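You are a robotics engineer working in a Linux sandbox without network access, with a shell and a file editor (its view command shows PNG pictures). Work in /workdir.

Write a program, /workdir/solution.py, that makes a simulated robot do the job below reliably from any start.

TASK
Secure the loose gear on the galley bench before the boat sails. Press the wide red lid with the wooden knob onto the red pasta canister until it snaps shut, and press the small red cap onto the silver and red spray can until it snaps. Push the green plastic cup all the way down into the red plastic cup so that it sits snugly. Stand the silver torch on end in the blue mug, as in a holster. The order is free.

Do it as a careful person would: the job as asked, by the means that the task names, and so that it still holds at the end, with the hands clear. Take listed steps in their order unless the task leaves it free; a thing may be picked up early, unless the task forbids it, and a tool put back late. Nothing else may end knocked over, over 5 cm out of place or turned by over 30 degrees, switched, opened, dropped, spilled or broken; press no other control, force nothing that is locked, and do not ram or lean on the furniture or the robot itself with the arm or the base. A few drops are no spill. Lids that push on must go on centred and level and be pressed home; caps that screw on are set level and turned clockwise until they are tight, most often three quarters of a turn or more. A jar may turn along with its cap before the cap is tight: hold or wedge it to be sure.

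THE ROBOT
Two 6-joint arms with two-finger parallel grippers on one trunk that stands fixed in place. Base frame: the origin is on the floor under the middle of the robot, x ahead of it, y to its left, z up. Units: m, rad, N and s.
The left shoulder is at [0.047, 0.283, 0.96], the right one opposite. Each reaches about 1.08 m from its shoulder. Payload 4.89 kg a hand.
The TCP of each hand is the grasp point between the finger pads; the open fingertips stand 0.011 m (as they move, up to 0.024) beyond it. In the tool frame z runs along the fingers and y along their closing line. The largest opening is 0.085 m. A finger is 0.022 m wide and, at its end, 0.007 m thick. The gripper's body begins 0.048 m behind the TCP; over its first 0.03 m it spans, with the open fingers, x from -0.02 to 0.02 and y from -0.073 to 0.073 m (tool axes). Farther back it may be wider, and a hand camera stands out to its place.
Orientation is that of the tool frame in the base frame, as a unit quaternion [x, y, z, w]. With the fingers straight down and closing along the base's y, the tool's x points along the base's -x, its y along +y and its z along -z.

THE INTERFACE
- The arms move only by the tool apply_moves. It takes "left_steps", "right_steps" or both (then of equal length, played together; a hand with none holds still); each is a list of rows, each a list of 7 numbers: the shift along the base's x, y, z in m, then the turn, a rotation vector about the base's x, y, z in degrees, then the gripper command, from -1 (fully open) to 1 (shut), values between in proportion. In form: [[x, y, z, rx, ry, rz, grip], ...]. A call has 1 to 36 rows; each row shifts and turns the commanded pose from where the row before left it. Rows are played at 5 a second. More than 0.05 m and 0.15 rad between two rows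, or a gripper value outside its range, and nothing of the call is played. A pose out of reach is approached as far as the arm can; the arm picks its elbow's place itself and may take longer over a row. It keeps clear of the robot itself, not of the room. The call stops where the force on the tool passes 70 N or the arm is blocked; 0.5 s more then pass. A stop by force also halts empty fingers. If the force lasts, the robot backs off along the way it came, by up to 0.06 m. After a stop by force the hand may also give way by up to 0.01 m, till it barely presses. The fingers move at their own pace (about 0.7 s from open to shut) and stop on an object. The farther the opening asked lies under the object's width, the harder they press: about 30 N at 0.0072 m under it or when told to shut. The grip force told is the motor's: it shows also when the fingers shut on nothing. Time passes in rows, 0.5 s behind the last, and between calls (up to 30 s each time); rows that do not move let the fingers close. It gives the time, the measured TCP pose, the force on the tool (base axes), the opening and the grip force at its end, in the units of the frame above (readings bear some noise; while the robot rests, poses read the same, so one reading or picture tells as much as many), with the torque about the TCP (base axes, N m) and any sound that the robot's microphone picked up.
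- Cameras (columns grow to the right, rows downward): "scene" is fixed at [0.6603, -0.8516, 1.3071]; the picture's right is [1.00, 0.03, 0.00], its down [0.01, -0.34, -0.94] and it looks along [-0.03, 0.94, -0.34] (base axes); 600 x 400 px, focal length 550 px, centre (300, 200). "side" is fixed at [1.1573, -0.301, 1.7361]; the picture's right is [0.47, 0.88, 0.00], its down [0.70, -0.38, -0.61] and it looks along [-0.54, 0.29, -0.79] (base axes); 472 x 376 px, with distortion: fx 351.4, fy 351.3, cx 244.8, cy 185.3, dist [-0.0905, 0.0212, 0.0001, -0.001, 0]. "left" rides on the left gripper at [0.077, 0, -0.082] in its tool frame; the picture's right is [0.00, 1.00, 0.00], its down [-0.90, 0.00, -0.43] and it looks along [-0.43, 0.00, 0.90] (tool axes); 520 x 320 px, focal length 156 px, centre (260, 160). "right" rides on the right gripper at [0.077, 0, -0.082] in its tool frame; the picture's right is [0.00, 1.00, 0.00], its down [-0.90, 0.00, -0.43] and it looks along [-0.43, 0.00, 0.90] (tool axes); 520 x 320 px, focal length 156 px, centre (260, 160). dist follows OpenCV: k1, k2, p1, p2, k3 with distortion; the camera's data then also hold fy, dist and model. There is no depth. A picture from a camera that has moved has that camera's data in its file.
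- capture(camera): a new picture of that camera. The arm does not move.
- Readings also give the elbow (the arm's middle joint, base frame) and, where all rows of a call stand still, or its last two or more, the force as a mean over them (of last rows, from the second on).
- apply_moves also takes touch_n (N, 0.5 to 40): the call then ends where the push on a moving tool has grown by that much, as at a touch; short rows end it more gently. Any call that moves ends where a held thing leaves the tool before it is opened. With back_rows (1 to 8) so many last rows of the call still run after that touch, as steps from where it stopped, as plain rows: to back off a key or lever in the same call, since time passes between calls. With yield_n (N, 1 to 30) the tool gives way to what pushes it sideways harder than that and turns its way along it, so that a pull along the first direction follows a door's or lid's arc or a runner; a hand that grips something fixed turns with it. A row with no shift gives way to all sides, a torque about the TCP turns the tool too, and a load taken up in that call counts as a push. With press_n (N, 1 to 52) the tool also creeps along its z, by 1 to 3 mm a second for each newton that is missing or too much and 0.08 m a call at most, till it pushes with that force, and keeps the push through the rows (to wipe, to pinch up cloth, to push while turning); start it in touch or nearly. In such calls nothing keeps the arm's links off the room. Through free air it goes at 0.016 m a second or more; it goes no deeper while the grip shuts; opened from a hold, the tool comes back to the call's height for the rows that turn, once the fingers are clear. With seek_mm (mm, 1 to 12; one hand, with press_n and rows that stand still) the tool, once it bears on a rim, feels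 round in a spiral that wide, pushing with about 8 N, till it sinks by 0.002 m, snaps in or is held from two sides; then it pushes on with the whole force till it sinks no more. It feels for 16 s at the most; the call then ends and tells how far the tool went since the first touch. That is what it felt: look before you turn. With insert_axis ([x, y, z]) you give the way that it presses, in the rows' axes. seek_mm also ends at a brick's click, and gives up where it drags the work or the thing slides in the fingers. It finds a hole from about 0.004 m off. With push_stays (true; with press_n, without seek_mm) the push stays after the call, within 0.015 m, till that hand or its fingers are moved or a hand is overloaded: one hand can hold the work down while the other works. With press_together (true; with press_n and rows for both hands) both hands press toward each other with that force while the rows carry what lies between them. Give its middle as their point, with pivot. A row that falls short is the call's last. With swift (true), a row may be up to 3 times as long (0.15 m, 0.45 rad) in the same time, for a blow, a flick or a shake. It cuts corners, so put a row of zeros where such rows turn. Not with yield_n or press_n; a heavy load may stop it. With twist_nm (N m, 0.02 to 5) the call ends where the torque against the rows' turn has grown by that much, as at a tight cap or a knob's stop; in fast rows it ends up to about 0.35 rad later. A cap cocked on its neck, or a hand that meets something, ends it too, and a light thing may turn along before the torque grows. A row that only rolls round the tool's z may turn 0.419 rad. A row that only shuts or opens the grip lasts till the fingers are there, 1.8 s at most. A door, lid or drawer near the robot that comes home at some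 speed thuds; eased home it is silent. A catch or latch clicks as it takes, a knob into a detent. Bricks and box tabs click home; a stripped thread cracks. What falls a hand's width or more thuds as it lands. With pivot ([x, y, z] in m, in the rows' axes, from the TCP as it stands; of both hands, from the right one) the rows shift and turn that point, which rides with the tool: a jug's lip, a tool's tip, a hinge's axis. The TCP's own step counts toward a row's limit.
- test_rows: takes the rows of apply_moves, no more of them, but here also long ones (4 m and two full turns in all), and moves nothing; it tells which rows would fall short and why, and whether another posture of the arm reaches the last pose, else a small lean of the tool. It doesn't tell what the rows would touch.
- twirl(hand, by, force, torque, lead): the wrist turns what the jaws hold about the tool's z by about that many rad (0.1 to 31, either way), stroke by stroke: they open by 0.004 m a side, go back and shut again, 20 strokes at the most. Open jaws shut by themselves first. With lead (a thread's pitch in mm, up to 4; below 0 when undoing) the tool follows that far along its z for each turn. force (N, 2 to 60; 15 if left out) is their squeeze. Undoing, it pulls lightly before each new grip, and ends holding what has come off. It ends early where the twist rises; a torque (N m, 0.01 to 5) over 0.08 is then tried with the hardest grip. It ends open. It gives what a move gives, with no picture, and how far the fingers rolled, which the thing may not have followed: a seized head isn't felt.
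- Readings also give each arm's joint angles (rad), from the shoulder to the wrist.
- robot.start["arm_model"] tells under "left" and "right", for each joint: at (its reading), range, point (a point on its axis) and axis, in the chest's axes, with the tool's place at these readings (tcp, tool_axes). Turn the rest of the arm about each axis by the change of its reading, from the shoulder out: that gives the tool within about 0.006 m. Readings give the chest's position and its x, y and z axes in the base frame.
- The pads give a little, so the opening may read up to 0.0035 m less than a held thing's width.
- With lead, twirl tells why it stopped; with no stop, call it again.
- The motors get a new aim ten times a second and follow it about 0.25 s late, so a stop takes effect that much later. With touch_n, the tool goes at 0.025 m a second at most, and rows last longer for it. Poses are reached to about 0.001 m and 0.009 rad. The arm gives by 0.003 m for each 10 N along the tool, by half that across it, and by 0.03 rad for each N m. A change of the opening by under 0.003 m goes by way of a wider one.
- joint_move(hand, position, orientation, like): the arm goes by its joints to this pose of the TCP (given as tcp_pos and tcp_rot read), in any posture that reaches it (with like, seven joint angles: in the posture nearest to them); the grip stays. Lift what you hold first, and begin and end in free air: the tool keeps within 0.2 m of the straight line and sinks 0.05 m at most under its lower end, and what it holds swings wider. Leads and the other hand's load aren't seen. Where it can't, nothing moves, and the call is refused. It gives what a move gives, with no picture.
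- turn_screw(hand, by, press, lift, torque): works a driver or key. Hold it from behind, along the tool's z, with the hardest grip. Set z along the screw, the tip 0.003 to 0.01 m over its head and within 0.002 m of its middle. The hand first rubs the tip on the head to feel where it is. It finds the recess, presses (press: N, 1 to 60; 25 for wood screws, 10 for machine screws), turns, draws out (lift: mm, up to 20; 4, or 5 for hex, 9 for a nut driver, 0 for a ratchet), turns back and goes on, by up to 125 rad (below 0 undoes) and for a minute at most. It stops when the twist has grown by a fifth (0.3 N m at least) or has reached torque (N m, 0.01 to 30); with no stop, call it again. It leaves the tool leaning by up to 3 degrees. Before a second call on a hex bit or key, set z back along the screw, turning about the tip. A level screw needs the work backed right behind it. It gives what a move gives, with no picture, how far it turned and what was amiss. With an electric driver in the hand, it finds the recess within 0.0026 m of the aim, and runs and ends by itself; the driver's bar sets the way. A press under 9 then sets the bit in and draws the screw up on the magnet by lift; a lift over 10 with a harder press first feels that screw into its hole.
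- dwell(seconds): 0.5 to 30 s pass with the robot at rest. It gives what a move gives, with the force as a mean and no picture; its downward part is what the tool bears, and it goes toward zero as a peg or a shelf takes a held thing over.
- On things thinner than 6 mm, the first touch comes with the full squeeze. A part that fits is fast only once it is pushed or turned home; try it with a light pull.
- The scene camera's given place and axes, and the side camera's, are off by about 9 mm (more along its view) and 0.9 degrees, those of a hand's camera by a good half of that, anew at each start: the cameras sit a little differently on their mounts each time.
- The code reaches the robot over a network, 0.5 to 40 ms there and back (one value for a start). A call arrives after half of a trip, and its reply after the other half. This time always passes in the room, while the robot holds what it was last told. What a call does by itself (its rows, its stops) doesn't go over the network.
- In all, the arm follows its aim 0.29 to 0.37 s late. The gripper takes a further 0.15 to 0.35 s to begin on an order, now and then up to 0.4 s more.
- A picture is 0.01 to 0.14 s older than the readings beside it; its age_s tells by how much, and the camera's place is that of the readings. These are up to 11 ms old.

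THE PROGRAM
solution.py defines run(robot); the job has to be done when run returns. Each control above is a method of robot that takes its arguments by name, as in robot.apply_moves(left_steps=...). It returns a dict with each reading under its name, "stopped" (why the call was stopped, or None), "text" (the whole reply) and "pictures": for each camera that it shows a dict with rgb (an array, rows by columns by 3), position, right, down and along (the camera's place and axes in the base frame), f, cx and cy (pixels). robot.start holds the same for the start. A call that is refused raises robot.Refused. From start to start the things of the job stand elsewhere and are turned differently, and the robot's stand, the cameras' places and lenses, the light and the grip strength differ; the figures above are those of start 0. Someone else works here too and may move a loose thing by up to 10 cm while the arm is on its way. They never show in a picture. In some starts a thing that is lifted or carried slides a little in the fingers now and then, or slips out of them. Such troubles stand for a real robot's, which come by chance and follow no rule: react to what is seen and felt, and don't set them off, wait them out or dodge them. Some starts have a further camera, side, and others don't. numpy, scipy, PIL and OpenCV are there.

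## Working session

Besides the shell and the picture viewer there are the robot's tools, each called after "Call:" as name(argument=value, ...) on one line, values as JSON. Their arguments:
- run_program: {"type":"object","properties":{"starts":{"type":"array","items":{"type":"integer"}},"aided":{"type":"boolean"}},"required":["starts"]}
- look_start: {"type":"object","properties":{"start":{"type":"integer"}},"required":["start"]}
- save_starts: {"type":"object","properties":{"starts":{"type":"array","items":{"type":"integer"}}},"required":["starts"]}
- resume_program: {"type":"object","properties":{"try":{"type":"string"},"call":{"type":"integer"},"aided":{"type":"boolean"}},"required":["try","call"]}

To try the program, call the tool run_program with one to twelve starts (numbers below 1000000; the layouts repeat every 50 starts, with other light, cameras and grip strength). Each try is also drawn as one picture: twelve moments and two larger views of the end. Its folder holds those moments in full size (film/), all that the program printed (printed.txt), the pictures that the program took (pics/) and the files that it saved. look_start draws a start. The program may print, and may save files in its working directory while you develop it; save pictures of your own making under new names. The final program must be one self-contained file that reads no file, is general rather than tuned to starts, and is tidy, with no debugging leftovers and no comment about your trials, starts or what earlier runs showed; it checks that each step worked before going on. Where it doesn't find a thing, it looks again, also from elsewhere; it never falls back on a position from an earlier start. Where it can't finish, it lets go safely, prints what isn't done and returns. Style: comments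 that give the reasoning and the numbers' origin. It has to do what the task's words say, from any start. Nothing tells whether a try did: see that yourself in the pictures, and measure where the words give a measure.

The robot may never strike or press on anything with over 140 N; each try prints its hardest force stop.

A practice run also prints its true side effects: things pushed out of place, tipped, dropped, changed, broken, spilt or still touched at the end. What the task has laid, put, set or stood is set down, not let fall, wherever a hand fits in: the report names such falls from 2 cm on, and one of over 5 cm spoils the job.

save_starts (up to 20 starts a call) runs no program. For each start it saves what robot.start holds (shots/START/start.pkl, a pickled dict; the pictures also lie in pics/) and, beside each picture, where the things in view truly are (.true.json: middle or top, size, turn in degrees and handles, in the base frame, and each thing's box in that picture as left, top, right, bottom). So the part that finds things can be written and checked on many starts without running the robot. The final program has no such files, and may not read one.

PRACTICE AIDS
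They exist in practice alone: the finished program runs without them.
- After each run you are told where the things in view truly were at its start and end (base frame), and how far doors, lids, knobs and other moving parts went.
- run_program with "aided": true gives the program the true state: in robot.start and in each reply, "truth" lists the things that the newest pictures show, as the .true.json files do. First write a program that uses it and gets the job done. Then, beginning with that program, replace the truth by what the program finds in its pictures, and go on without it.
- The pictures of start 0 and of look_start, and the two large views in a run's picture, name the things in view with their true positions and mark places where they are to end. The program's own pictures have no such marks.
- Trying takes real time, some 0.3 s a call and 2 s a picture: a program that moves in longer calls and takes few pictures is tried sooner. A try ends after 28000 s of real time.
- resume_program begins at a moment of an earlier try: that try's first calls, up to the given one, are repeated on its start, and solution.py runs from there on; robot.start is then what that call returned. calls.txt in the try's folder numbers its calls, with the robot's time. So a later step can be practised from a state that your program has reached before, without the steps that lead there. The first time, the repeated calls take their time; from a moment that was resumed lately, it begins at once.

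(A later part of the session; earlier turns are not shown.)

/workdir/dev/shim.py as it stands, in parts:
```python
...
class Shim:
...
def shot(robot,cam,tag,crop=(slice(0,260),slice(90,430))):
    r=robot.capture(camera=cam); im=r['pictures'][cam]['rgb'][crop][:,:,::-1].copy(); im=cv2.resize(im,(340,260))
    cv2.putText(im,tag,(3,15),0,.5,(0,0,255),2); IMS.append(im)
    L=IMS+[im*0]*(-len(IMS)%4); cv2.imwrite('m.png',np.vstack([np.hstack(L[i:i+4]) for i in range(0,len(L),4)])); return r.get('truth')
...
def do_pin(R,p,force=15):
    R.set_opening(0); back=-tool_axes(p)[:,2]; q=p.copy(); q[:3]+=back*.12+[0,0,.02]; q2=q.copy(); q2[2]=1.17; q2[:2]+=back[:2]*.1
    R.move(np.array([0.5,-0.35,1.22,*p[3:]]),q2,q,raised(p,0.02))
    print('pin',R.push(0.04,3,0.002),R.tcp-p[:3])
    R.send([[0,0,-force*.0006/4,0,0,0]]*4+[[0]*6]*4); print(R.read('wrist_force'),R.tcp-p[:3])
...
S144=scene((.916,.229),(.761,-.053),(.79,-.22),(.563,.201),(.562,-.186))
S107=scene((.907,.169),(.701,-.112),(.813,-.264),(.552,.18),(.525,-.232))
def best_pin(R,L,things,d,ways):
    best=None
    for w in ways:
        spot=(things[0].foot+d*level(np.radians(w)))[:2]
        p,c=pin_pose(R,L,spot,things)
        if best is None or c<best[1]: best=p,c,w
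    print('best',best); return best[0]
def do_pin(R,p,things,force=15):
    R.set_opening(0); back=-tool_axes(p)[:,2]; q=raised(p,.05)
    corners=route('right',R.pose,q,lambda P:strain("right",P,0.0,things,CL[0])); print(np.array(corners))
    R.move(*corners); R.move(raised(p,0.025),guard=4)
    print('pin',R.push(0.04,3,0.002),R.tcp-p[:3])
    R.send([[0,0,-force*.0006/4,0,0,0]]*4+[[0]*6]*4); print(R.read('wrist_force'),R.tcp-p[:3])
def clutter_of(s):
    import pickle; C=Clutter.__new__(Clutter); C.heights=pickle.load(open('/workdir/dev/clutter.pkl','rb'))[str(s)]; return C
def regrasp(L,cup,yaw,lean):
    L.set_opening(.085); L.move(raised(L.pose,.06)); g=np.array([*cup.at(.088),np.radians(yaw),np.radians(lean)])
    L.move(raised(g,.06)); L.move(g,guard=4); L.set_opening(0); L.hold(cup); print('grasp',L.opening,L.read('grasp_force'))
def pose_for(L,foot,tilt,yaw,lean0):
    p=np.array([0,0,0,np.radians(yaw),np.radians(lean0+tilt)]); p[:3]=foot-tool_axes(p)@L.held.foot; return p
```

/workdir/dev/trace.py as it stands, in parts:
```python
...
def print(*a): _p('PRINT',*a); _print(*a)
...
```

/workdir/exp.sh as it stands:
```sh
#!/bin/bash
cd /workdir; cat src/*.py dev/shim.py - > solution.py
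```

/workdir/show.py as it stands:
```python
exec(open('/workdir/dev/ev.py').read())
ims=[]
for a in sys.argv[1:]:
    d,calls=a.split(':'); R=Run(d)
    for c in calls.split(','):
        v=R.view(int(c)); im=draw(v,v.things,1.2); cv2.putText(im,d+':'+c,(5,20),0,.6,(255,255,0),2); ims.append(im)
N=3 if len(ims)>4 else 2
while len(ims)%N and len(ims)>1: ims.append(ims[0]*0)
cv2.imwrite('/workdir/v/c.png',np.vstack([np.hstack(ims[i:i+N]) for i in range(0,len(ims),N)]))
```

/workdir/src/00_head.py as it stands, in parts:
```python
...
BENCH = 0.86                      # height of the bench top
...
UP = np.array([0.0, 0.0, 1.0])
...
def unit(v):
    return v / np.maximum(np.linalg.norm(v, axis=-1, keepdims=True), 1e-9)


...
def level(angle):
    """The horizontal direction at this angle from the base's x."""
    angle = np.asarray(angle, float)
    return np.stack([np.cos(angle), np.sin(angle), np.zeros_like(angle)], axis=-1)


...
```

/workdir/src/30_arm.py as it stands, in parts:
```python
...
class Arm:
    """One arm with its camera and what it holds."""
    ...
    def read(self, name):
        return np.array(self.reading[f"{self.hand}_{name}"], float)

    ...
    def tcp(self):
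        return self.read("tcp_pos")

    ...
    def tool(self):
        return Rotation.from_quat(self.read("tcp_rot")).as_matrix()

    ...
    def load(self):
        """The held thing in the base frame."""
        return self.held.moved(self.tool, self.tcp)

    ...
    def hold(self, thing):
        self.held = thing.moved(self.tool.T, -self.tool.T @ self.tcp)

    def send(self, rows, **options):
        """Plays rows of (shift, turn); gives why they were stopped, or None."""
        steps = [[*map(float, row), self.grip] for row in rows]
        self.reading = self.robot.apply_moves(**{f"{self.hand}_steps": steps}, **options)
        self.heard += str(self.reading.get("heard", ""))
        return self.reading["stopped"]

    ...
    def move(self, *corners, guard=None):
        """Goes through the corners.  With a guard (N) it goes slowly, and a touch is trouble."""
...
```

Call:
resume_program(try="016_start124", call=85)

```text
start 124: the program ran to its end; ended at 261 s after 42 calls; force stops 0; side effects: beaker is still touched; dish cloth is still touched; picture: runs/024_start124/film.png
truly, at the start (base frame, m): canister middle [0.733, -0.22, 0.927], turned -108.0 degrees; penetrating oil can middle [0.541, 0.155, 0.941], turned -93.0 degrees; plastic cup middle [0.865, 0.201, 0.911], turned -39.0 degrees; spare beaker top [0.719, -0.046, 0.864], turned 158.0 degrees; torch middle [0.53, 0.007, 0.882], turned -89.0 degrees; mug blue top [0.551, -0.207, 0.864], turned -95.0 degrees; enamel mug middle [0.55, -0.222, 0.9], turned -95.0 degrees; lid middle [0.61, 0.33, 0.883], turned -90.0 degrees; lid middle [0.59, -0.41, 0.882], turned -90.0 degrees; plastic cup middle [0.719, -0.046, 0.91], turned 158.0 degrees
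truly, at the end (base frame, m): canister middle [0.733, -0.22, 0.927], turned -108.0 degrees; penetrating oil can middle [0.541, 0.155, 0.941], turned -93.0 degrees; plastic cup middle [0.873, 0.238, 0.977], turned -28.0 degrees; torch middle [0.53, 0.007, 0.882], turned -89.0 degrees; mug blue top [0.551, -0.207, 0.864], turned -95.0 degrees; dish cloth middle [0.849, 0.191, 0.89]; plastic cup middle [0.719, -0.046, 0.91], turned 158.0 degrees; cereal bowl middle [0.9, -0.11, 0.894], turned -90.0 degrees; dish rack middle [0.985, 0.465, 0.923], turned 0.0 degrees; side plate middle [1.087, 0.19, 0.87], turned -90.0 degrees; dish brush middle [0.735, 0.47, 0.88], turned -88.0 degrees; teaspoon middle [0.995, -0.1, 0.867], turned -85.0 degrees; lid middle [0.541, 0.155, 1.013], turned -110.0 degrees; lid middle [0.733, -0.22, 1.003], turned -68.0 degrees; enamel mug middle [1.14, -0.085, 0.9], turned -170.0 degrees; funnel middle [1.015, -0.28, 0.922], turned -90.0 degrees
truly, parts that move: top drawer unit drawer slides from 0 (shut) to 475 (open) mm: 0 at the start, 0 to 0 on the way, 0 at the end; second drawer unit drawer slides from 0 (shut) to 475 (open) mm: 0 at the start, 0 to 0 on the way, 0 at the end
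grasp 0.073 32.8
best (array([0.833, 0.114, 0.886, 0.524, 0.524]), np.float64(3.5812835633596185), 250)
[[ 0.38  -0.549  1.257  0.004  0.002]
 [ 0.38  -0.549  1.287  0.004  0.002]
 [ 0.833  0.114  1.139  0.524  0.524]
 [ 0.833  0.114  0.936  0.524  0.524]]
pin True [0.001 0.001 0.001]
[-3.1 -0.5 21.6] [0. 0. 0.]
0 -13.9 [ -0.6  -9.6 -10.3] 0.073 [-0.9, 5.4, 23.5]  
1 -14.8 [ -0.4  -9.4 -11.8] 0.073 [0.0, 6.3, 23.0]  
2 -15.7 [ -1.2 -10.3 -12. ] 0.073 [0.8, 8.1, 24.0]  
3 -18.9 [ -1.6 -12.6 -14.2] 0.073 [1.1, 9.9, 24.4]  
4 -20.1 [ -1.9 -12.4 -15.9] 0.073 [2.1, 11.7, 22.6]  
5 -22.7 [ -2.7 -14.2 -17.7] 0.073 [2.5, 13.4, 22.1]  
6 -23.4 [ -4.  -15.4 -17.2] 0.073 [4.2, 12.8, 24.0]  
7 -26.3 [ -4.  -16.8 -19.9] 0.073 [4.0, 16.7, 24.2]  
8 -16.5 [ -2.6 -10.2 -12.8] 0.0727 [1.4, 12.1, 23.1]  
9 -20.8 [ -2.9 -13.5 -15.6] 0.0727 [2.2, 13.0, 23.8]  
10 -20.9 [ -2.9 -13.9 -15.4] 0.0727 [3.2, 12.0, 24.1]  
11 -14.5 [ -2.2 -10.1 -10.2] 0.0727 [1.8, 11.0, 22.2]  
12 -19.3 [ -2.1 -12.7 -14.5] 0.0727 [3.4, 10.5, 23.1]  
13 -22.8 [ -2.5 -15.  -17.1] 0.0727 [3.0, 12.6, 24.1]  
14 -25.5 [ -4.1 -16.2 -19.3] 0.0727 [4.0, 15.3, 23.5]  
15 -27.9 [ -4.7 -18.1 -20.7] 0.0727 [4.0, 16.7, 22.8]  
16 -29.5 [ -5.2 -19.2 -21.8] 0.0727 [3.8, 18.5, 23.1]  
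17 -31.0 [ -5.1 -20.  -23.2] 0.0727 [3.9, 19.8, 23.7]  
18 -33.3 [ -6.5 -21.3 -24.9] 0.0727 [5.8, 20.7, 24.8]  
19 -35.1 [ -5.6 -22.8 -26.2] 0.0731 [5.1, 22.5, 25.7]
```

View /workdir/runs/024_start124/m.png

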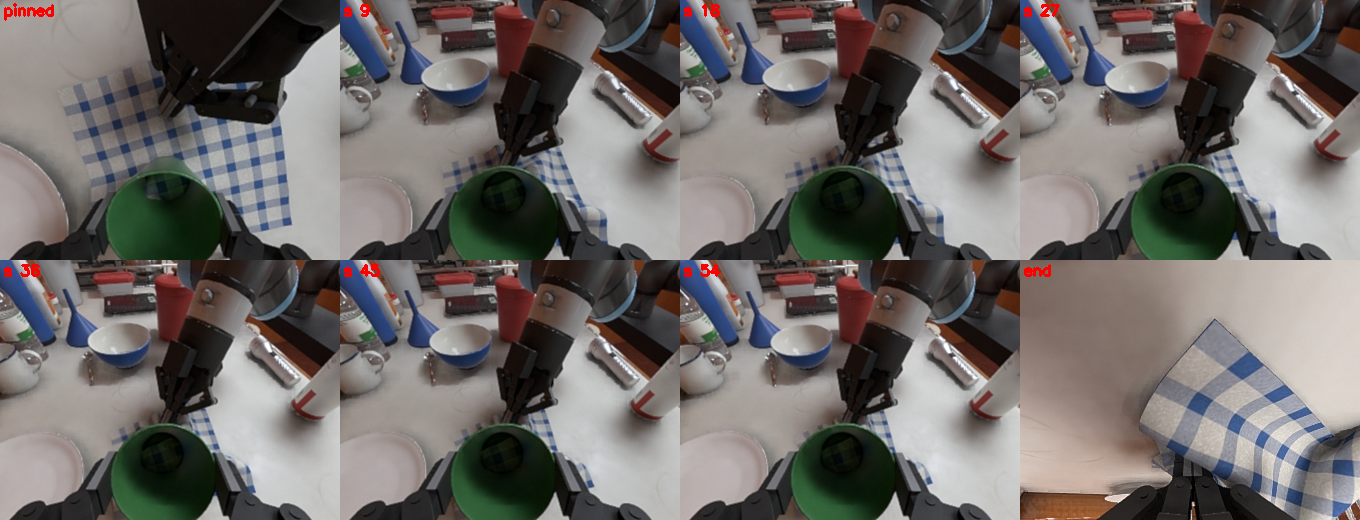

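View /workdir/runs/024_start124/film.png

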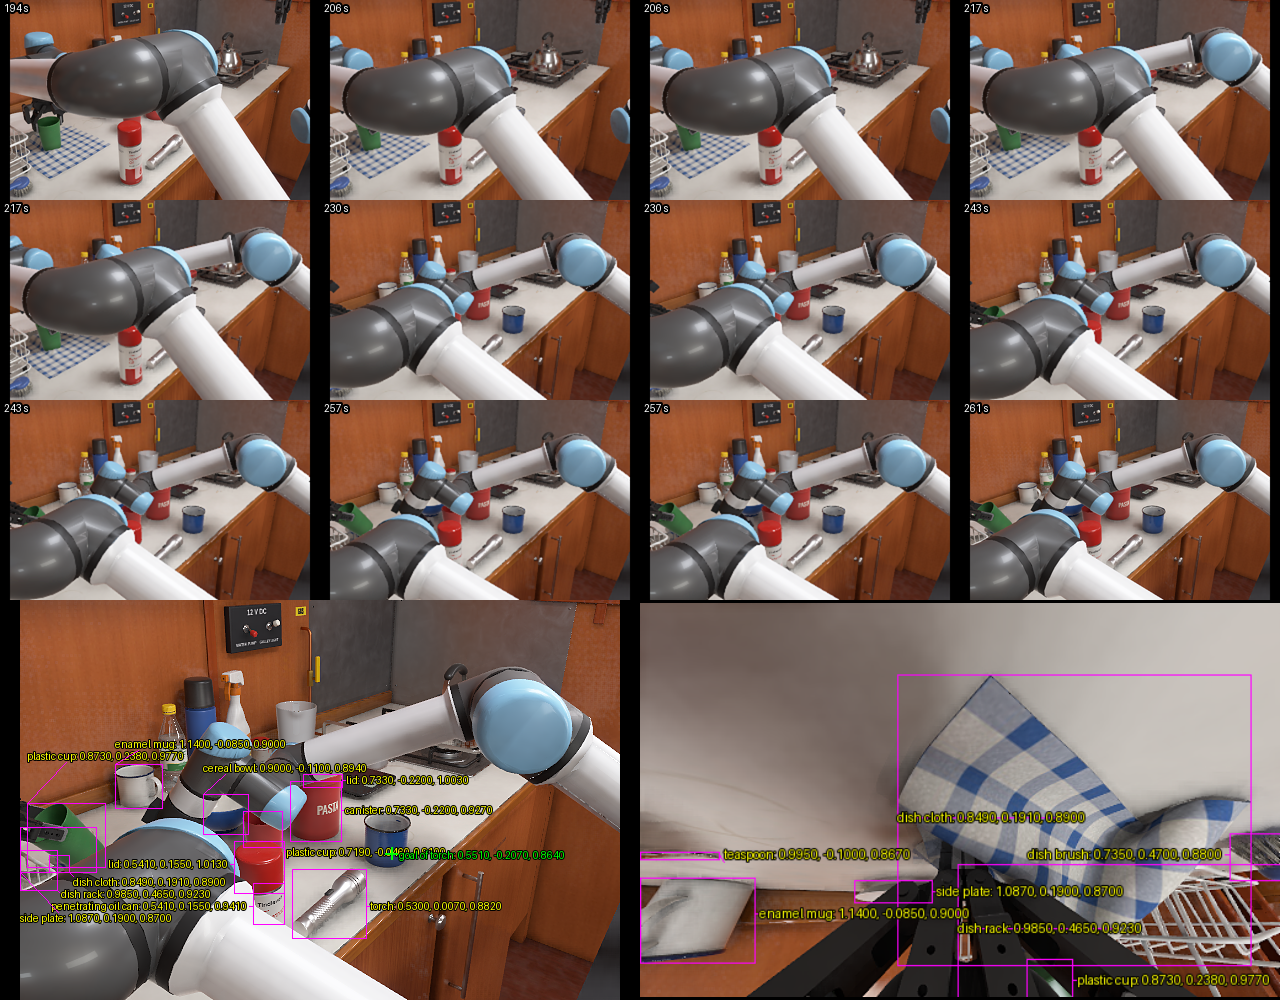

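```bash
cd /workdir && ls runs/024_start124/pics | grep png | tail -12; python3 - <<'E'
import cv2,glob,numpy as np
fs=sorted(glob.glob('runs/024_start124/pics/*left.png'))[-7:]
ims=[]
for f in fs:
    im=cv2.imread(f)[160:230,222:292].astype(np.float32)
    im=np.clip((im/90)**0.8*255,0,255).astype(np.uint8); ims.append(cv2.resize(im,(350,350),interpolation=cv2.INTER_CUBIC))
ims.append(ims[0]*0)
cv2.imwrite('v/c.png',np.vstack([np.hstack(ims[:4]),np.hstack(ims[4:])]))
E
```

```text
107_left.png
109_left.png
110_right.png
123_left.png
129_left.png
133_left.png
138_left.png
142_left.png
146_left.png
151_left.png
154_right.png
```

View /workdir/v/c.png

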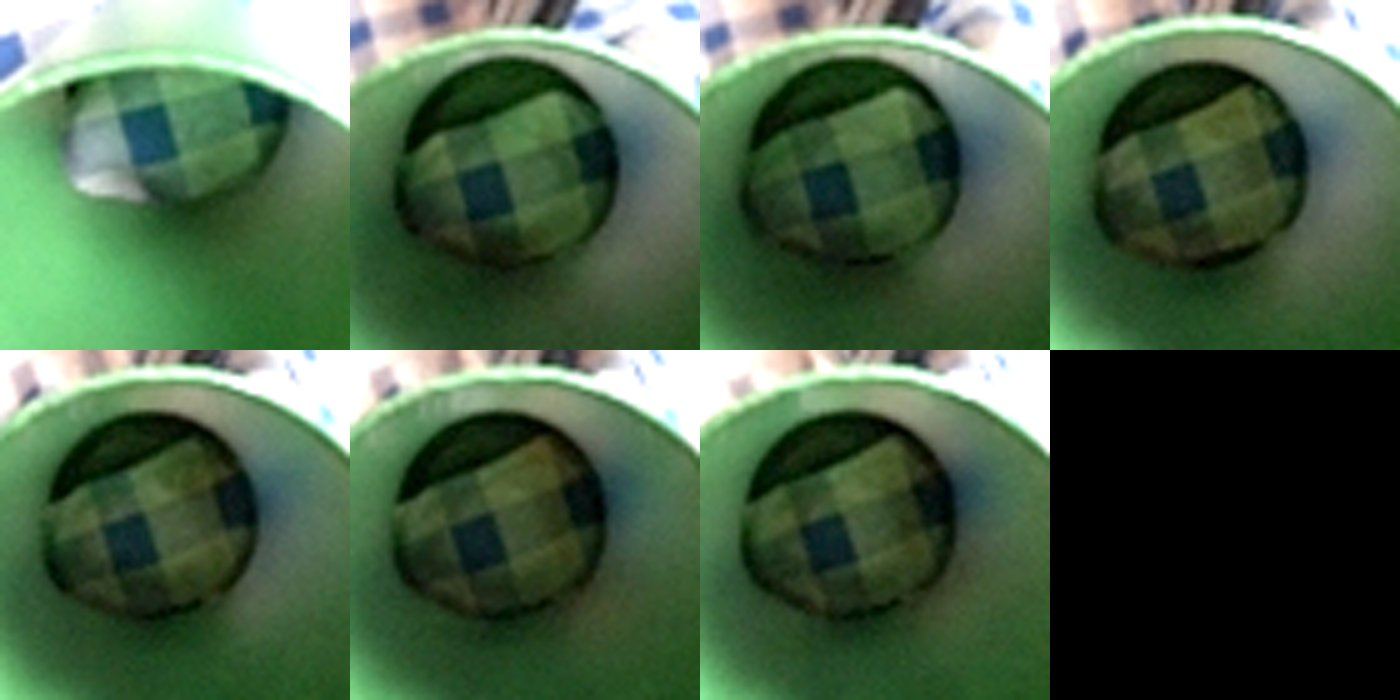

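```bash
cd /workdir && cat dev/layouts.py | head -30; python3 - <<'E'
import json,glob,numpy as np,cv2
im=np.full((700,700,3),255,np.uint8)
def px(p): return (int(350-p[1]*2000),int(350-p[0]*2000))
cv2.rectangle(im,px((.12,.12)),px((-.12,-.12)),(200,150,0),1)
for s in range(50):
    T={}
    for f in glob.glob(f'shots/{s}/pics/*.true.json'):
        d=json.load(open(f))
        for t in (d if isinstance(d,list) else d.get('things',d)): T[(t['name'],str(t.get('centre',t.get('top'))))]=t
    lids=[t['centre'] for t in T.values() if t['name']=='lid']
    l=lids[0]; sh=np.array(l[:2])-((.59,-.41) if l[1]<0 else (.61,.33))
    cups=[t for t in T.values() if t['name']=='plastic cup']
    g=max(cups,key=lambda t:t['centre'][1]) if s!=5 else cups[0]
    rel=np.array(g['centre'][:2])-sh-(.84,.181)
    print(s,sh.round(2),(rel*1000).round(),g['tilt'],end=' | ')
    col=(0,0,255) if s in (7,24,44,12) else (0,160,0) if s in (2,3,20,21,32,35) else (90,90,90)
    cv2.circle(im,px(rel),52 if col[0]==0 else 2,col,1); cv2.putText(im,str(s),px(rel),0,.5,col,1)
cv2.imwrite('v/c.png',im)
E
```

```text
import json
def layout(n):
    T={}
    for f in glob.glob('/workdir/shots/%d/pics/*.true.json'%n):
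        j=json.load(open(f)); tr=j if isinstance(j,list) else [v for v in j.values() if isinstance(v,list)][0]
        vis0.things(tr,T)
    cups=T.pop('cups',[])
    for p in cups:
        if 'red' in T and np.linalg.norm(p[:2]-T['red'][:2])>0.02: T['green']=p
    return truth_things(T)
class FakeRobot:
    def __init__(s,n): s.start=pickle.load(open('/workdir/shots/%d/start.pkl'%n,'rb'))
0 [0.1  0.05] [-37.  46.] 0 | 1 [0.05 0.05] [ -57. -111.] 1 | 2 [0.05 0.05] [ 45. -66.] 0 | 3 [0.1  0.05] [-67. -12.] 0 | 4 [0.  0.1] [ -6. -16.] 0 | 5 [0.05 0.  ] [-121. -366.] 0 | 6 [0.05 0.05] [-87.  57.] 1 | 7 [0. 0.] [ 67. -12.] 0 | 8 [0.05 0.  ] [ 62. -81.] 1 | 9 [0.05 0.1 ] [-100.   -5.] 1 | 10 [0. 0.] [-99. -77.] 1 | 11 [0.   0.05] [-56. -65.] 0 | Traceback (most recent call last):
  File "<stdin>", line 11, in <module>
IndexError: list index out of range
```

View /workdir/v/c.png

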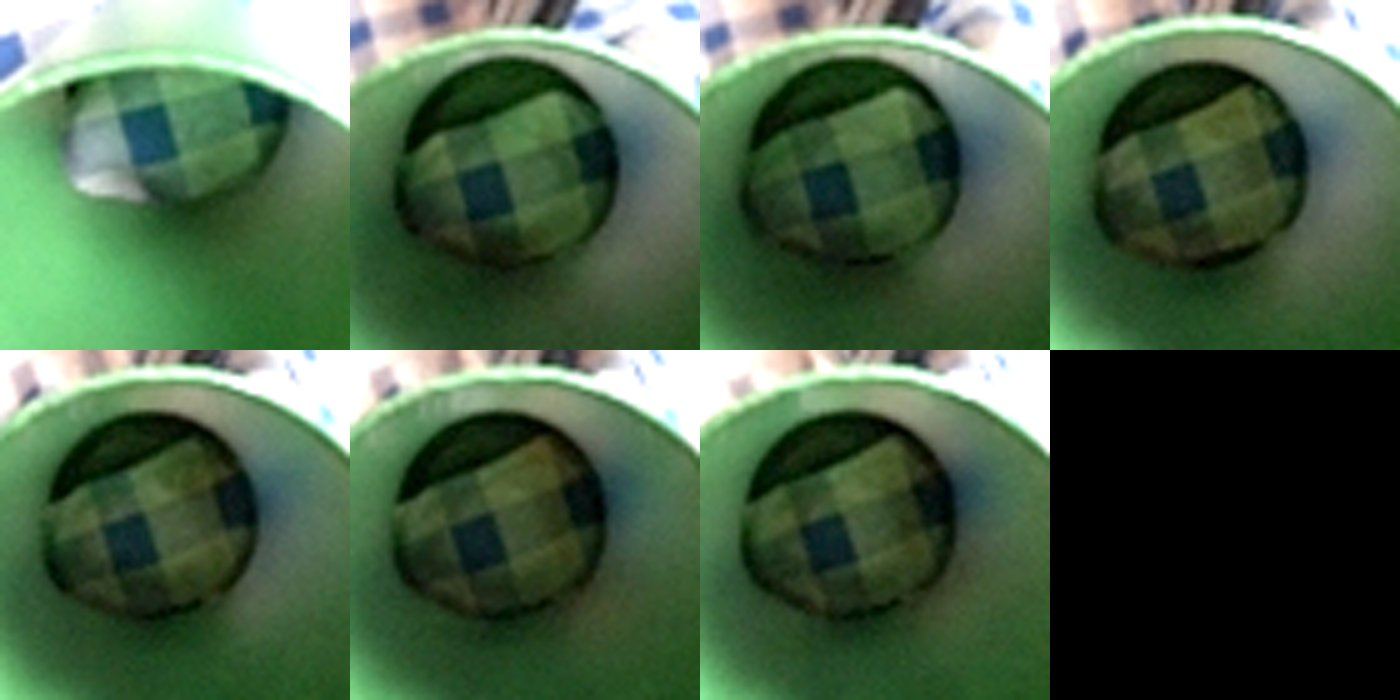

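```bash
cd /workdir && cat > /tmp/rel.py <<'E'
import json,glob,numpy as np,cv2
im=np.full((700,700,3),255,np.uint8)
def px(p): return (int(350-p[1]*2000),int(350-p[0]*2000))
cv2.rectangle(im,px((.12,.12)),px((-.12,-.12)),(200,150,0),1)
for s in range(50):
    T={}
    for f in glob.glob(f'shots/{s}/pics/*.true.json'):
        d=json.load(open(f))
        for t in (d if isinstance(d,list) else d.get('things',d)): T[(t['name'],str(t.get('centre',t.get('top'))))]=t
    lids=[t['centre'] for t in T.values() if t['name']=='lid']
    if s==12: lids=[(.69,-.36)]
    if not lids: print(s,'no lid',end=' | '); continue
    l=lids[0]; sh=np.array(l[:2])-((.59,-.41) if l[1]<0 else (.61,.33))
    cups=[t for t in T.values() if t['name']=='plastic cup']
    g=max(cups,key=lambda t:t['centre'][1]) if s!=5 else cups[0]
    rel=np.array(g['centre'][:2])-sh-(.84,.181)
    print(s,(rel*1000).round().astype(int),end=' | ')
    col=(0,0,255) if s in (7,24,44,12) else (0,160,0) if s in (2,3,20,21,32,35) else (90,90,90)
    cv2.circle(im,px(rel),52 if col[0]==0 else 2,col,1); cv2.putText(im,str(s),px(rel),0,.5,col,1)
cv2.imwrite('v/c.png',im)
E
python3 /tmp/rel.py
```

```text
0 [-37  46] | 1 [ -57 -111] | 2 [ 45 -66] | 3 [-67 -12] | 4 [ -6 -16] | 5 [-121 -366] | 6 [-87  57] | 7 [ 67 -12] | 8 [ 62 -81] | 9 [-100   -5] | 10 [-99 -77] | 11 [-56 -65] | 12 [-36  54] | 13 [-54 -23] | 14 [-108  -48] | 15 [  8 -69] | 16 [ 64 -65] | 17 [ 26 -43] | 18 [-32 -12] | 19 no lid | 20 [-117 -252] | 21 [  23 -127] | 22 [ 0 28] | 23 [ -77 -139] | 24 [25 20] | 25 [-102   12] | 26 [-118   21] | 27 [ -4 -90] | 28 no lid | 29 [-58 -62] | 30 [ 29 -77] | 31 [-124  -69] | 32 no lid | 33 [ -53 -159] | 34 [   1 -103] | 35 no lid | 36 [  58 -146] | 37 [-52  49] | 38 [-80 -83] | 39 [  41 -153] | 40 [-125   38] | 41 [-78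 -96] | 42 [-49  24] | 43 [ -88 -113] | 44 [26 -2] | 45 [ 85 -70] | 46 [-101 -109] | 47 [  -8 -132] | 48 [-85  -1] | 49 no lid | 
```

View /workdir/v/c.png

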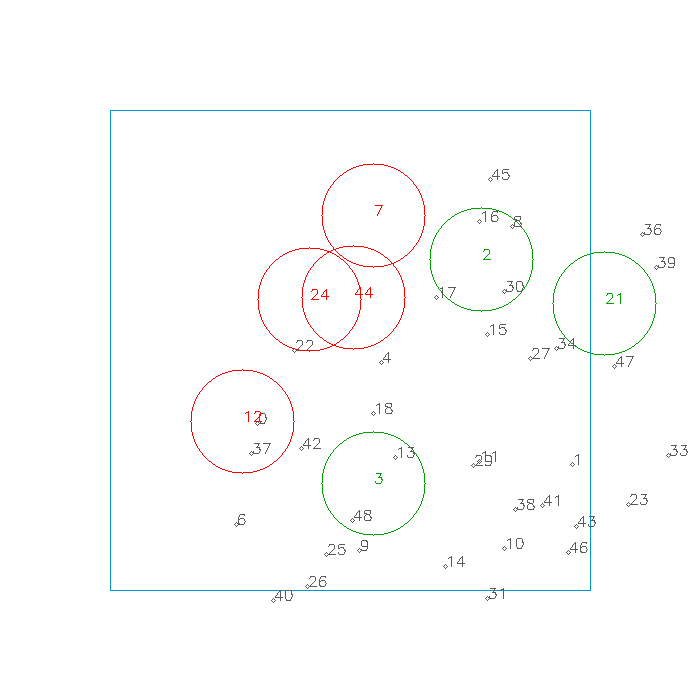

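```bash
cd /workdir && ./exp.sh <<'E'
def run(robot):
    robot=Shim(robot); L,R=Arm(robot,'left'),Arm(robot,'right'); L.grip=1.0
    n,S=(144,S144) if L.tcp[1]>.2 else (107,S107)
    CL[0]=clutter_of(n); cup=S[0]
    regrasp(L,cup,80,-15)
    p=best_pin(R,L,S,.1,[255])
    do_pin(R,p,S,30)
    shot(robot,'left','pinned')
    P=cup.foot+.1*level(np.radians(255)); ray=unit(level(np.radians(80))+1.2*UP); tilt=-40
    L.move(pose_for(L,cup.foot+.025*UP,0,80,-15),pose_for(L,P+.09*ray,tilt,80,-15)); out=[]
    for i in range(28):
        L.send([[*(ray*.0015),0,0,0]]*2+[[0]*6]*3); F=L.read('wrist_force'); out.append('%.0f'%-(F@ray))
        if i%4==3: shot(robot,'left','s %d F %s'%(3*i+3,out[-1]),(slice(100,260),slice(155,365)))
        if -F@ray>36 or L.reading['stopped']: break
    print(' '.join(out),L.opening,L.reading['right_wrist_force'],L.reading['stopped'])
E
```

```text
(no output)
```

Call:
resume_program(try="016_start144", call=79)

```text
start 144: the program crashed; ended at 195 s after 7 calls; force stops 0; side effects: none; picture: runs/025_start144/film.png
truly, at the start (base frame, m): canister middle [0.789, -0.22, 0.927], turned 144.0 degrees; penetrating oil can middle [0.563, 0.201, 0.941], turned 150.0 degrees; plastic cup middle [0.916, 0.229, 0.911], turned -151.0 degrees; spare beaker top [0.761, -0.053, 0.864], turned -178.0 degrees; torch middle [0.653, 0.003, 0.882], turned 92.0 degrees; mug blue top [0.563, -0.186, 0.864], turned 93.0 degrees; enamel mug middle [0.562, -0.171, 0.9], turned 93.0 degrees; lid middle [0.66, 0.38, 0.883], turned -90.0 degrees; plastic cup middle [0.761, -0.053, 0.91], turned -178.0 degrees; lid middle [0.64, -0.36, 0.882], turned -90.0 degrees; dish cloth middle [0.89, 0.231, 0.862]
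truly, at the end (base frame, m): canister middle [0.789, -0.22, 0.927], turned 144.0 degrees; penetrating oil can middle [0.563, 0.201, 0.941], turned 150.0 degrees; plastic cup middle [0.916, 0.229, 0.911], turned -151.0 degrees; spare beaker top [0.761, -0.053, 0.864], turned -178.0 degrees; torch middle [0.653, 0.003, 0.882], turned 92.0 degrees; mug blue top [0.563, -0.186, 0.864], turned 93.0 degrees; dish cloth middle [0.89, 0.231, 0.862]; side plate middle [1.137, 0.24, 0.87], turned -90.0 degrees; cereal bowl middle [0.95, -0.06, 0.894], turned -90.0 degrees; dish brush middle [0.785, 0.52, 0.88], turned -88.0 degrees; dish rack middle [1.035, 0.515, 0.923], turned 0.0 degrees; plastic cup middle [0.761, -0.053, 0.91], turned -178.0 degrees; lid middle [0.563, 0.201, 1.013], turned -110.0 degrees; teaspoon middle [1.045, -0.05, 0.867], turned -85.0 degrees; top drawer unit drawer middle [0.739, 0.455, 0.743], slid to 0.0 (shut 0.0, open 0.475); enamel mug middle [1.19, -0.035, 0.9], turned -170.0 degrees
truly, parts that move: top drawer unit drawer slides from 0 (shut) to 475 (open) mm: 0 at the start, 0 to 0 on the way, 0 at the end; spray bottle trigger turns from 0 (shut) to 20 (open) degrees: -0 at the start, -0 to -0 on the way, -0 at the end; kitchen scale tare button slides from 0 (shut) to 2 (open) mm: -0 at the start, -0 to -0 on the way, -0 at the end; second drawer unit drawer slides from 0 (shut) to 475 (open) mm: 0 at the start, 0 to 0 on the way, 0 at the end; third drawer unit drawer slides from 0 (shut) to 475 (open) mm: 0 at the start, 0 to 0 on the way, 0 at the end
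Traceback (most recent call last):
  File "solution.py", line 1368, in run
    regrasp(L,cup,80,-15)
    ~~~~~~~^^^^^^^^^^^^^^
  File "solution.py", line 1361, in regrasp
    L.move(raised(g,.06)); L.move(g,guard=4); L.set_opening(0); L.hold(cup); print('grasp',L.opening,L.read('grasp_force'))
                           ~~~~~~^^^^^^^^^^^
  File "solution.py", line 680, in move
    raise Trouble(f"the {self.hand} arm fell short")
<run_path>.Trouble: the left arm fell short
```

Call:
resume_program(try="014_start107", call=82)

```text
start 107: the program crashed; ended at 202 s after 7 calls; force stops 0; side effects: none; picture: runs/026_start107/film.png
truly, at the start (base frame, m): canister middle [0.812, -0.264, 0.927], turned 96.0 degrees; penetrating oil can middle [0.552, 0.179, 0.941], turned -129.0 degrees; plastic cup middle [0.907, 0.169, 0.911], turned -100.0 degrees; spare beaker top [0.701, -0.112, 0.864], turned 137.0 degrees; torch middle [0.496, 0.014, 0.882], turned -104.0 degrees; mug blue top [0.526, -0.232, 0.864], turned 176.0 degrees; lid middle [0.61, 0.33, 0.883], turned -90.0 degrees; enamel mug middle [0.511, -0.231, 0.9], turned 176.0 degrees; plastic cup middle [0.701, -0.112, 0.91], turned 137.0 degrees; dish brush middle [0.735, 0.47, 0.88], turned -88.0 degrees
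truly, at the end (base frame, m): canister middle [0.812, -0.264, 0.927], turned 96.0 degrees; penetrating oil can middle [0.552, 0.179, 0.941], turned -129.0 degrees; plastic cup middle [0.907, 0.169, 0.911], turned -100.0 degrees; spare beaker top [0.701, -0.112, 0.864], turned 137.0 degrees; torch middle [0.496, 0.014, 0.882], turned -104.0 degrees; mug blue top [0.526, -0.232, 0.864], turned 176.0 degrees; dish cloth middle [0.84, 0.181, 0.862]; side plate middle [1.087, 0.19, 0.87], turned -90.0 degrees; cereal bowl middle [0.9, -0.11, 0.894], turned -90.0 degrees; dish rack middle [0.985, 0.465, 0.923], turned 0.0 degrees; teaspoon middle [0.995, -0.1, 0.867], turned -85.0 degrees; dish brush middle [0.735, 0.47, 0.88], turned -88.0 degrees; lid middle [0.552, 0.179, 1.013], turned -110.0 degrees; plastic cup middle [0.701, -0.112, 0.91], turned 137.0 degrees; enamel mug middle [1.14, -0.085, 0.9], turned -170.0 degrees; top drawer unit drawer middle [0.689, 0.405, 0.743], slid to 0.0 (shut 0.0, open 0.475)
truly, parts that move: top drawer unit drawer slides from 0 (shut) to 475 (open) mm: 0 at the start, 0 to 0 on the way, 0 at the end; spray bottle trigger turns from 0 (shut) to 20 (open) degrees: -0 at the start, -0 to -0 on the way, -0 at the end; kitchen scale tare button slides from 0 (shut) to 2 (open) mm: -0 at the start, -0 to -0 on the way, -0 at the end; second drawer unit drawer slides from 0 (shut) to 475 (open) mm: 0 at the start, 0 to 0 on the way, 0 at the end; third drawer unit drawer slides from 0 (shut) to 475 (open) mm: 0 at the start, 0 to 0 on the way, 0 at the end
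Traceback (most recent call last):
  File "solution.py", line 1368, in run
    regrasp(L,cup,80,-15)
    ~~~~~~~^^^^^^^^^^^^^^
  File "solution.py", line 1361, in regrasp
    L.move(raised(g,.06)); L.move(g,guard=4); L.set_opening(0); L.hold(cup); print('grasp',L.opening,L.read('grasp_force'))
                           ~~~~~~^^^^^^^^^^^
  File "solution.py", line 680, in move
    raise Trouble(f"the {self.hand} arm fell short")
<run_path>.Trouble: the left arm fell short
```

```bash
cd /workdir && ./exp.sh <<'E'
def run(robot):
    robot=Shim(robot); L,R=Arm(robot,'left'),Arm(robot,'right'); L.grip=1.0
    n,S=(144,S144) if L.tcp[1]>.2 else (107,S107)
    CL[0]=clutter_of(n); cup=S[0]; L.hold(cup)
    p=best_pin(R,L,S,.1,[250,260])
    do_pin(R,p,S,30)
    shot(robot,'left','pinned')
    P=R.tcp+R.tool[:,2]*.024; P[2]=BENCH; h=level(np.radians(80)); ray=np.sin(.5)*h+np.cos(.5)*UP
    L.send([[0,0,.008,0,0,0]]*4)
    d=(P+.085*ray-L.load.foot)/10; rv=np.degrees(.5)*np.cross(UP,h)/10
    print(L.send([[*d,*rv]]*10,pivot=list(map(float,L.load.foot-L.tcp)),touch_n=12),L.load.foot-P,L.load.axis,ray); out=[]
    for i in range(28):
        L.send([[*(ray*.0015),0,0,0]]*2+[[0]*6]*3); F=L.read('wrist_force'); out.append('%.0f'%-(F@ray))
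        if i%4==3: shot(robot,'left','s %d F %s'%(3*i+3,out[-1]))
        if -F@ray>36 or L.reading['stopped']: break
    print(' '.join(out),L.opening,L.reading['right_wrist_force'],L.reading['stopped']); shot(robot,'right','end')
E
```

```text
(no output)
```

Call:
resume_program(try="016_start144", call=79)

```text
start 144: the program ran to its end; ended at 250 s after 40 calls; force stops 0; side effects: beaker is still touched; dish cloth is still touched; picture: runs/027_start144/film.png
truly, at the start (base frame, m): canister middle [0.789, -0.22, 0.927], turned 144.0 degrees; penetrating oil can middle [0.563, 0.201, 0.941], turned 150.0 degrees; plastic cup middle [0.916, 0.229, 0.911], turned -151.0 degrees; spare beaker top [0.761, -0.053, 0.864], turned -178.0 degrees; torch middle [0.653, 0.003, 0.882], turned 92.0 degrees; mug blue top [0.563, -0.186, 0.864], turned 93.0 degrees; enamel mug middle [0.562, -0.171, 0.9], turned 93.0 degrees; lid middle [0.66, 0.38, 0.883], turned -90.0 degrees; plastic cup middle [0.761, -0.053, 0.91], turned -178.0 degrees; lid middle [0.64, -0.36, 0.882], turned -90.0 degrees; dish cloth middle [0.89, 0.231, 0.862]
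truly, at the end (base frame, m): canister middle [0.789, -0.22, 0.927], turned 144.0 degrees; penetrating oil can middle [0.563, 0.201, 0.941], turned 150.0 degrees; plastic cup middle [0.903, 0.228, 1.02], turned -155.0 degrees; spare beaker top [0.761, -0.053, 0.864], turned -178.0 degrees; torch middle [0.653, 0.003, 0.882], turned 92.0 degrees; mug blue top [0.563, -0.186, 0.864], turned 93.0 degrees; dish cloth middle [0.893, 0.205, 0.905]; cereal bowl middle [0.95, -0.06, 0.894], turned -90.0 degrees; plastic cup middle [0.761, -0.053, 0.91], turned -178.0 degrees; teaspoon middle [1.045, -0.05, 0.867], turned -85.0 degrees; side plate middle [1.137, 0.24, 0.87], turned -90.0 degrees; dish brush middle [0.785, 0.52, 0.88], turned -88.0 degrees; dish rack middle [1.035, 0.515, 0.923], turned 0.0 degrees; lid middle [0.563, 0.201, 1.013], turned -110.0 degrees; enamel mug middle [1.19, -0.035, 0.9], turned -170.0 degrees; lid middle [0.789, -0.22, 1.003], turned -80.0 degrees
truly, parts that move: top drawer unit drawer slides from 0 (shut) to 475 (open) mm: 0 at the start, 0 to 0 on the way, 0 at the end
best (array([0.88 , 0.133, 0.886, 0.698, 0.524]), np.float64(3.2452950112828303), 250)
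[[ 0.381 -0.551  1.249  0.01   0.006]
 [ 0.381 -0.551  1.249  0.01   0.006]
 [ 0.88   0.133  1.019  0.698  0.524]
 [ 0.88   0.133  0.936  0.698  0.524]]
pin True [ 0.    -0.     0.001]
[-3.  -2.  26.3] [-0. -0.  0.]
None [0.007 0.04  0.075] [0.078 0.472 0.878] [0.083 0.472 0.878]
-0 1 -1 0 1 2 4 6 7 8 11 13 15 18 20 20 23 26 29 30 33 35 36 0.0726 [5.1, 16.2, 31.4] None
```

```bash
cd /workdir && sed -n '100,118p' runs/027_start144/calls.txt | cut -c1-120; ./exp.sh <<'E'
def run(robot):
    robot=Shim(robot); L,R=Arm(robot,'left'),Arm(robot,'right'); L.grip=1.0; R.grip=1.0
    h=level(np.radians(80)); ray=np.sin(.5)*h+np.cos(.5)*UP; out=[]
    def rep(): out.append('%.0f/%.2f'%(-L.read('wrist_force')@ray,L.read('ft_torque')@ray))
    rep()
    for sign,n in ((1,7),(-1,14),(1,14),(-1,7)):
        for i in range(n):
            if L.send([[0,0,0,*(ray*sign*3.3)]]*3+[[0]*6]): print(L.reading['stopped'])
            rep()
        shot(robot,'left','t'); out.append('|')
    print(' '.join(out),L.opening,L.reading['right_wrist_force'],L.reading['stopped']); shot(robot,'right','end')
E
```

```text
100 224.1 s capture
101 225.8 s apply_moves
102 227.6 s apply_moves
103 229.2 s apply_moves
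104 230.9 s apply_moves
105 230.9 s capture
106 232.7 s apply_moves
107 234.4 s apply_moves
108 236.1 s apply_moves
109 237.7 s apply_moves
110 237.7 s capture
111 239.5 s apply_moves
112 241.2 s apply_moves
113 242.9 s apply_moves
114 244.6 s apply_moves
115 244.6 s capture
116 246.3 s apply_moves
117 248.0 s apply_moves
118 249.7 s apply_moves
```

Call:
resume_program(try="027_start144", call=106)

```text
start 144: the program ran to its end; ended at 297 s after 50 calls; force stops 0; side effects: beaker is still touched; dish cloth is still touched; picture: runs/028_start144/film.png
truly, at the start (base frame, m): canister middle [0.789, -0.22, 0.927], turned 144.0 degrees; penetrating oil can middle [0.563, 0.201, 0.941], turned 150.0 degrees; plastic cup middle [0.916, 0.229, 0.911], turned -151.0 degrees; spare beaker top [0.761, -0.053, 0.864], turned -178.0 degrees; torch middle [0.653, 0.003, 0.882], turned 92.0 degrees; mug blue top [0.563, -0.186, 0.864], turned 93.0 degrees; enamel mug middle [0.562, -0.171, 0.9], turned 93.0 degrees; lid middle [0.66, 0.38, 0.883], turned -90.0 degrees; plastic cup middle [0.761, -0.053, 0.91], turned -178.0 degrees; lid middle [0.64, -0.36, 0.882], turned -90.0 degrees; dish cloth middle [0.89, 0.231, 0.862]
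truly, at the end (base frame, m): canister middle [0.789, -0.22, 0.927], turned 144.0 degrees; penetrating oil can middle [0.563, 0.201, 0.941], turned 150.0 degrees; plastic cup middle [0.903, 0.22, 1.006], turned -155.0 degrees; spare beaker top [0.761, -0.053, 0.864], turned -178.0 degrees; torch middle [0.653, 0.003, 0.882], turned 92.0 degrees; mug blue top [0.563, -0.186, 0.864], turned 93.0 degrees; dish cloth middle [0.887, 0.196, 0.895]; cereal bowl middle [0.95, -0.06, 0.894], turned -90.0 degrees; plastic cup middle [0.761, -0.053, 0.91], turned -178.0 degrees; teaspoon middle [1.045, -0.05, 0.867], turned -85.0 degrees; side plate middle [1.137, 0.24, 0.87], turned -90.0 degrees; dish brush middle [0.785, 0.52, 0.88], turned -88.0 degrees; dish rack middle [1.035, 0.515, 0.923], turned 0.0 degrees; lid middle [0.563, 0.201, 1.013], turned -110.0 degrees; enamel mug middle [1.19, -0.035, 0.9], turned -170.0 degrees; lid middle [0.789, -0.22, 1.003], turned -80.0 degrees
truly, parts that move: top drawer unit drawer slides from 0 (shut) to 475 (open) mm: 0 at the start, 0 to 0 on the way, 0 at the end
17/-0.02 17/0.05 16/-0.05 16/-0.00 16/0.02 15/0.01 17/0.02 16/-0.01 | 15/-0.01 16/0.02 16/0.02 16/-0.02 16/-0.01 15/-0.00 15/-0.01 15/0.02 14/-0.03 14/-0.00 15/-0.00 14/0.01 16/0.01 15/-0.01 | 15/-0.01 15/0.03 15/0.00 15/0.00 15/-0.02 14/-0.03 15/0.01 15/-0.01 14/0.01 14/0.00 14/-0.01 15/-0.01 16/-0.00 15/0.01 | 15/-0.01 13/-0.02 14/0.00 15/-0.01 15/0.01 15/-0.00 14/-0.03 | 0.0723 [-0.3, 4.5, 26.3] None
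```

```bash
cd /workdir && python3 show.py 016_start144:82,84,91,93,107,109 2>&1 | tail -3; sed -n '80,112p' runs/016_start144/calls.txt | tr '\n' ';' | cut -c1-900
```

```text
80 188.4 s apply_moves;81 192.3 s apply_moves;82 192.3 s capture;83 194.9 s apply_moves;84 194.9 s capture;85 196.7 s apply_moves;86 200.4 s apply_moves;87 204.0 s apply_moves;88 205.2 s apply_moves;89 206.9 s apply_moves;90 210.1 s apply_moves;91 210.1 s capture;92 212.9 s apply_moves;93 212.9 s capture;94 215.1 s dwell;95 216.8 s apply_moves;96 217.7 s apply_moves;97 219.0 s apply_moves;98 221.5 s apply_moves;99 221.5 s capture;100 223.2 s apply_moves;101 224.7 s apply_moves;102 226.2 s apply_moves;103 228.3 s apply_moves;104 232.9 s apply_moves;105 234.6 s apply_moves;106 237.6 s apply_moves;107 237.6 s capture;108 240.1 s apply_moves;109 240.1 s capture;110 242.2 s dwell;111 243.9 s apply_moves;112 244.8 s apply_moves;
```

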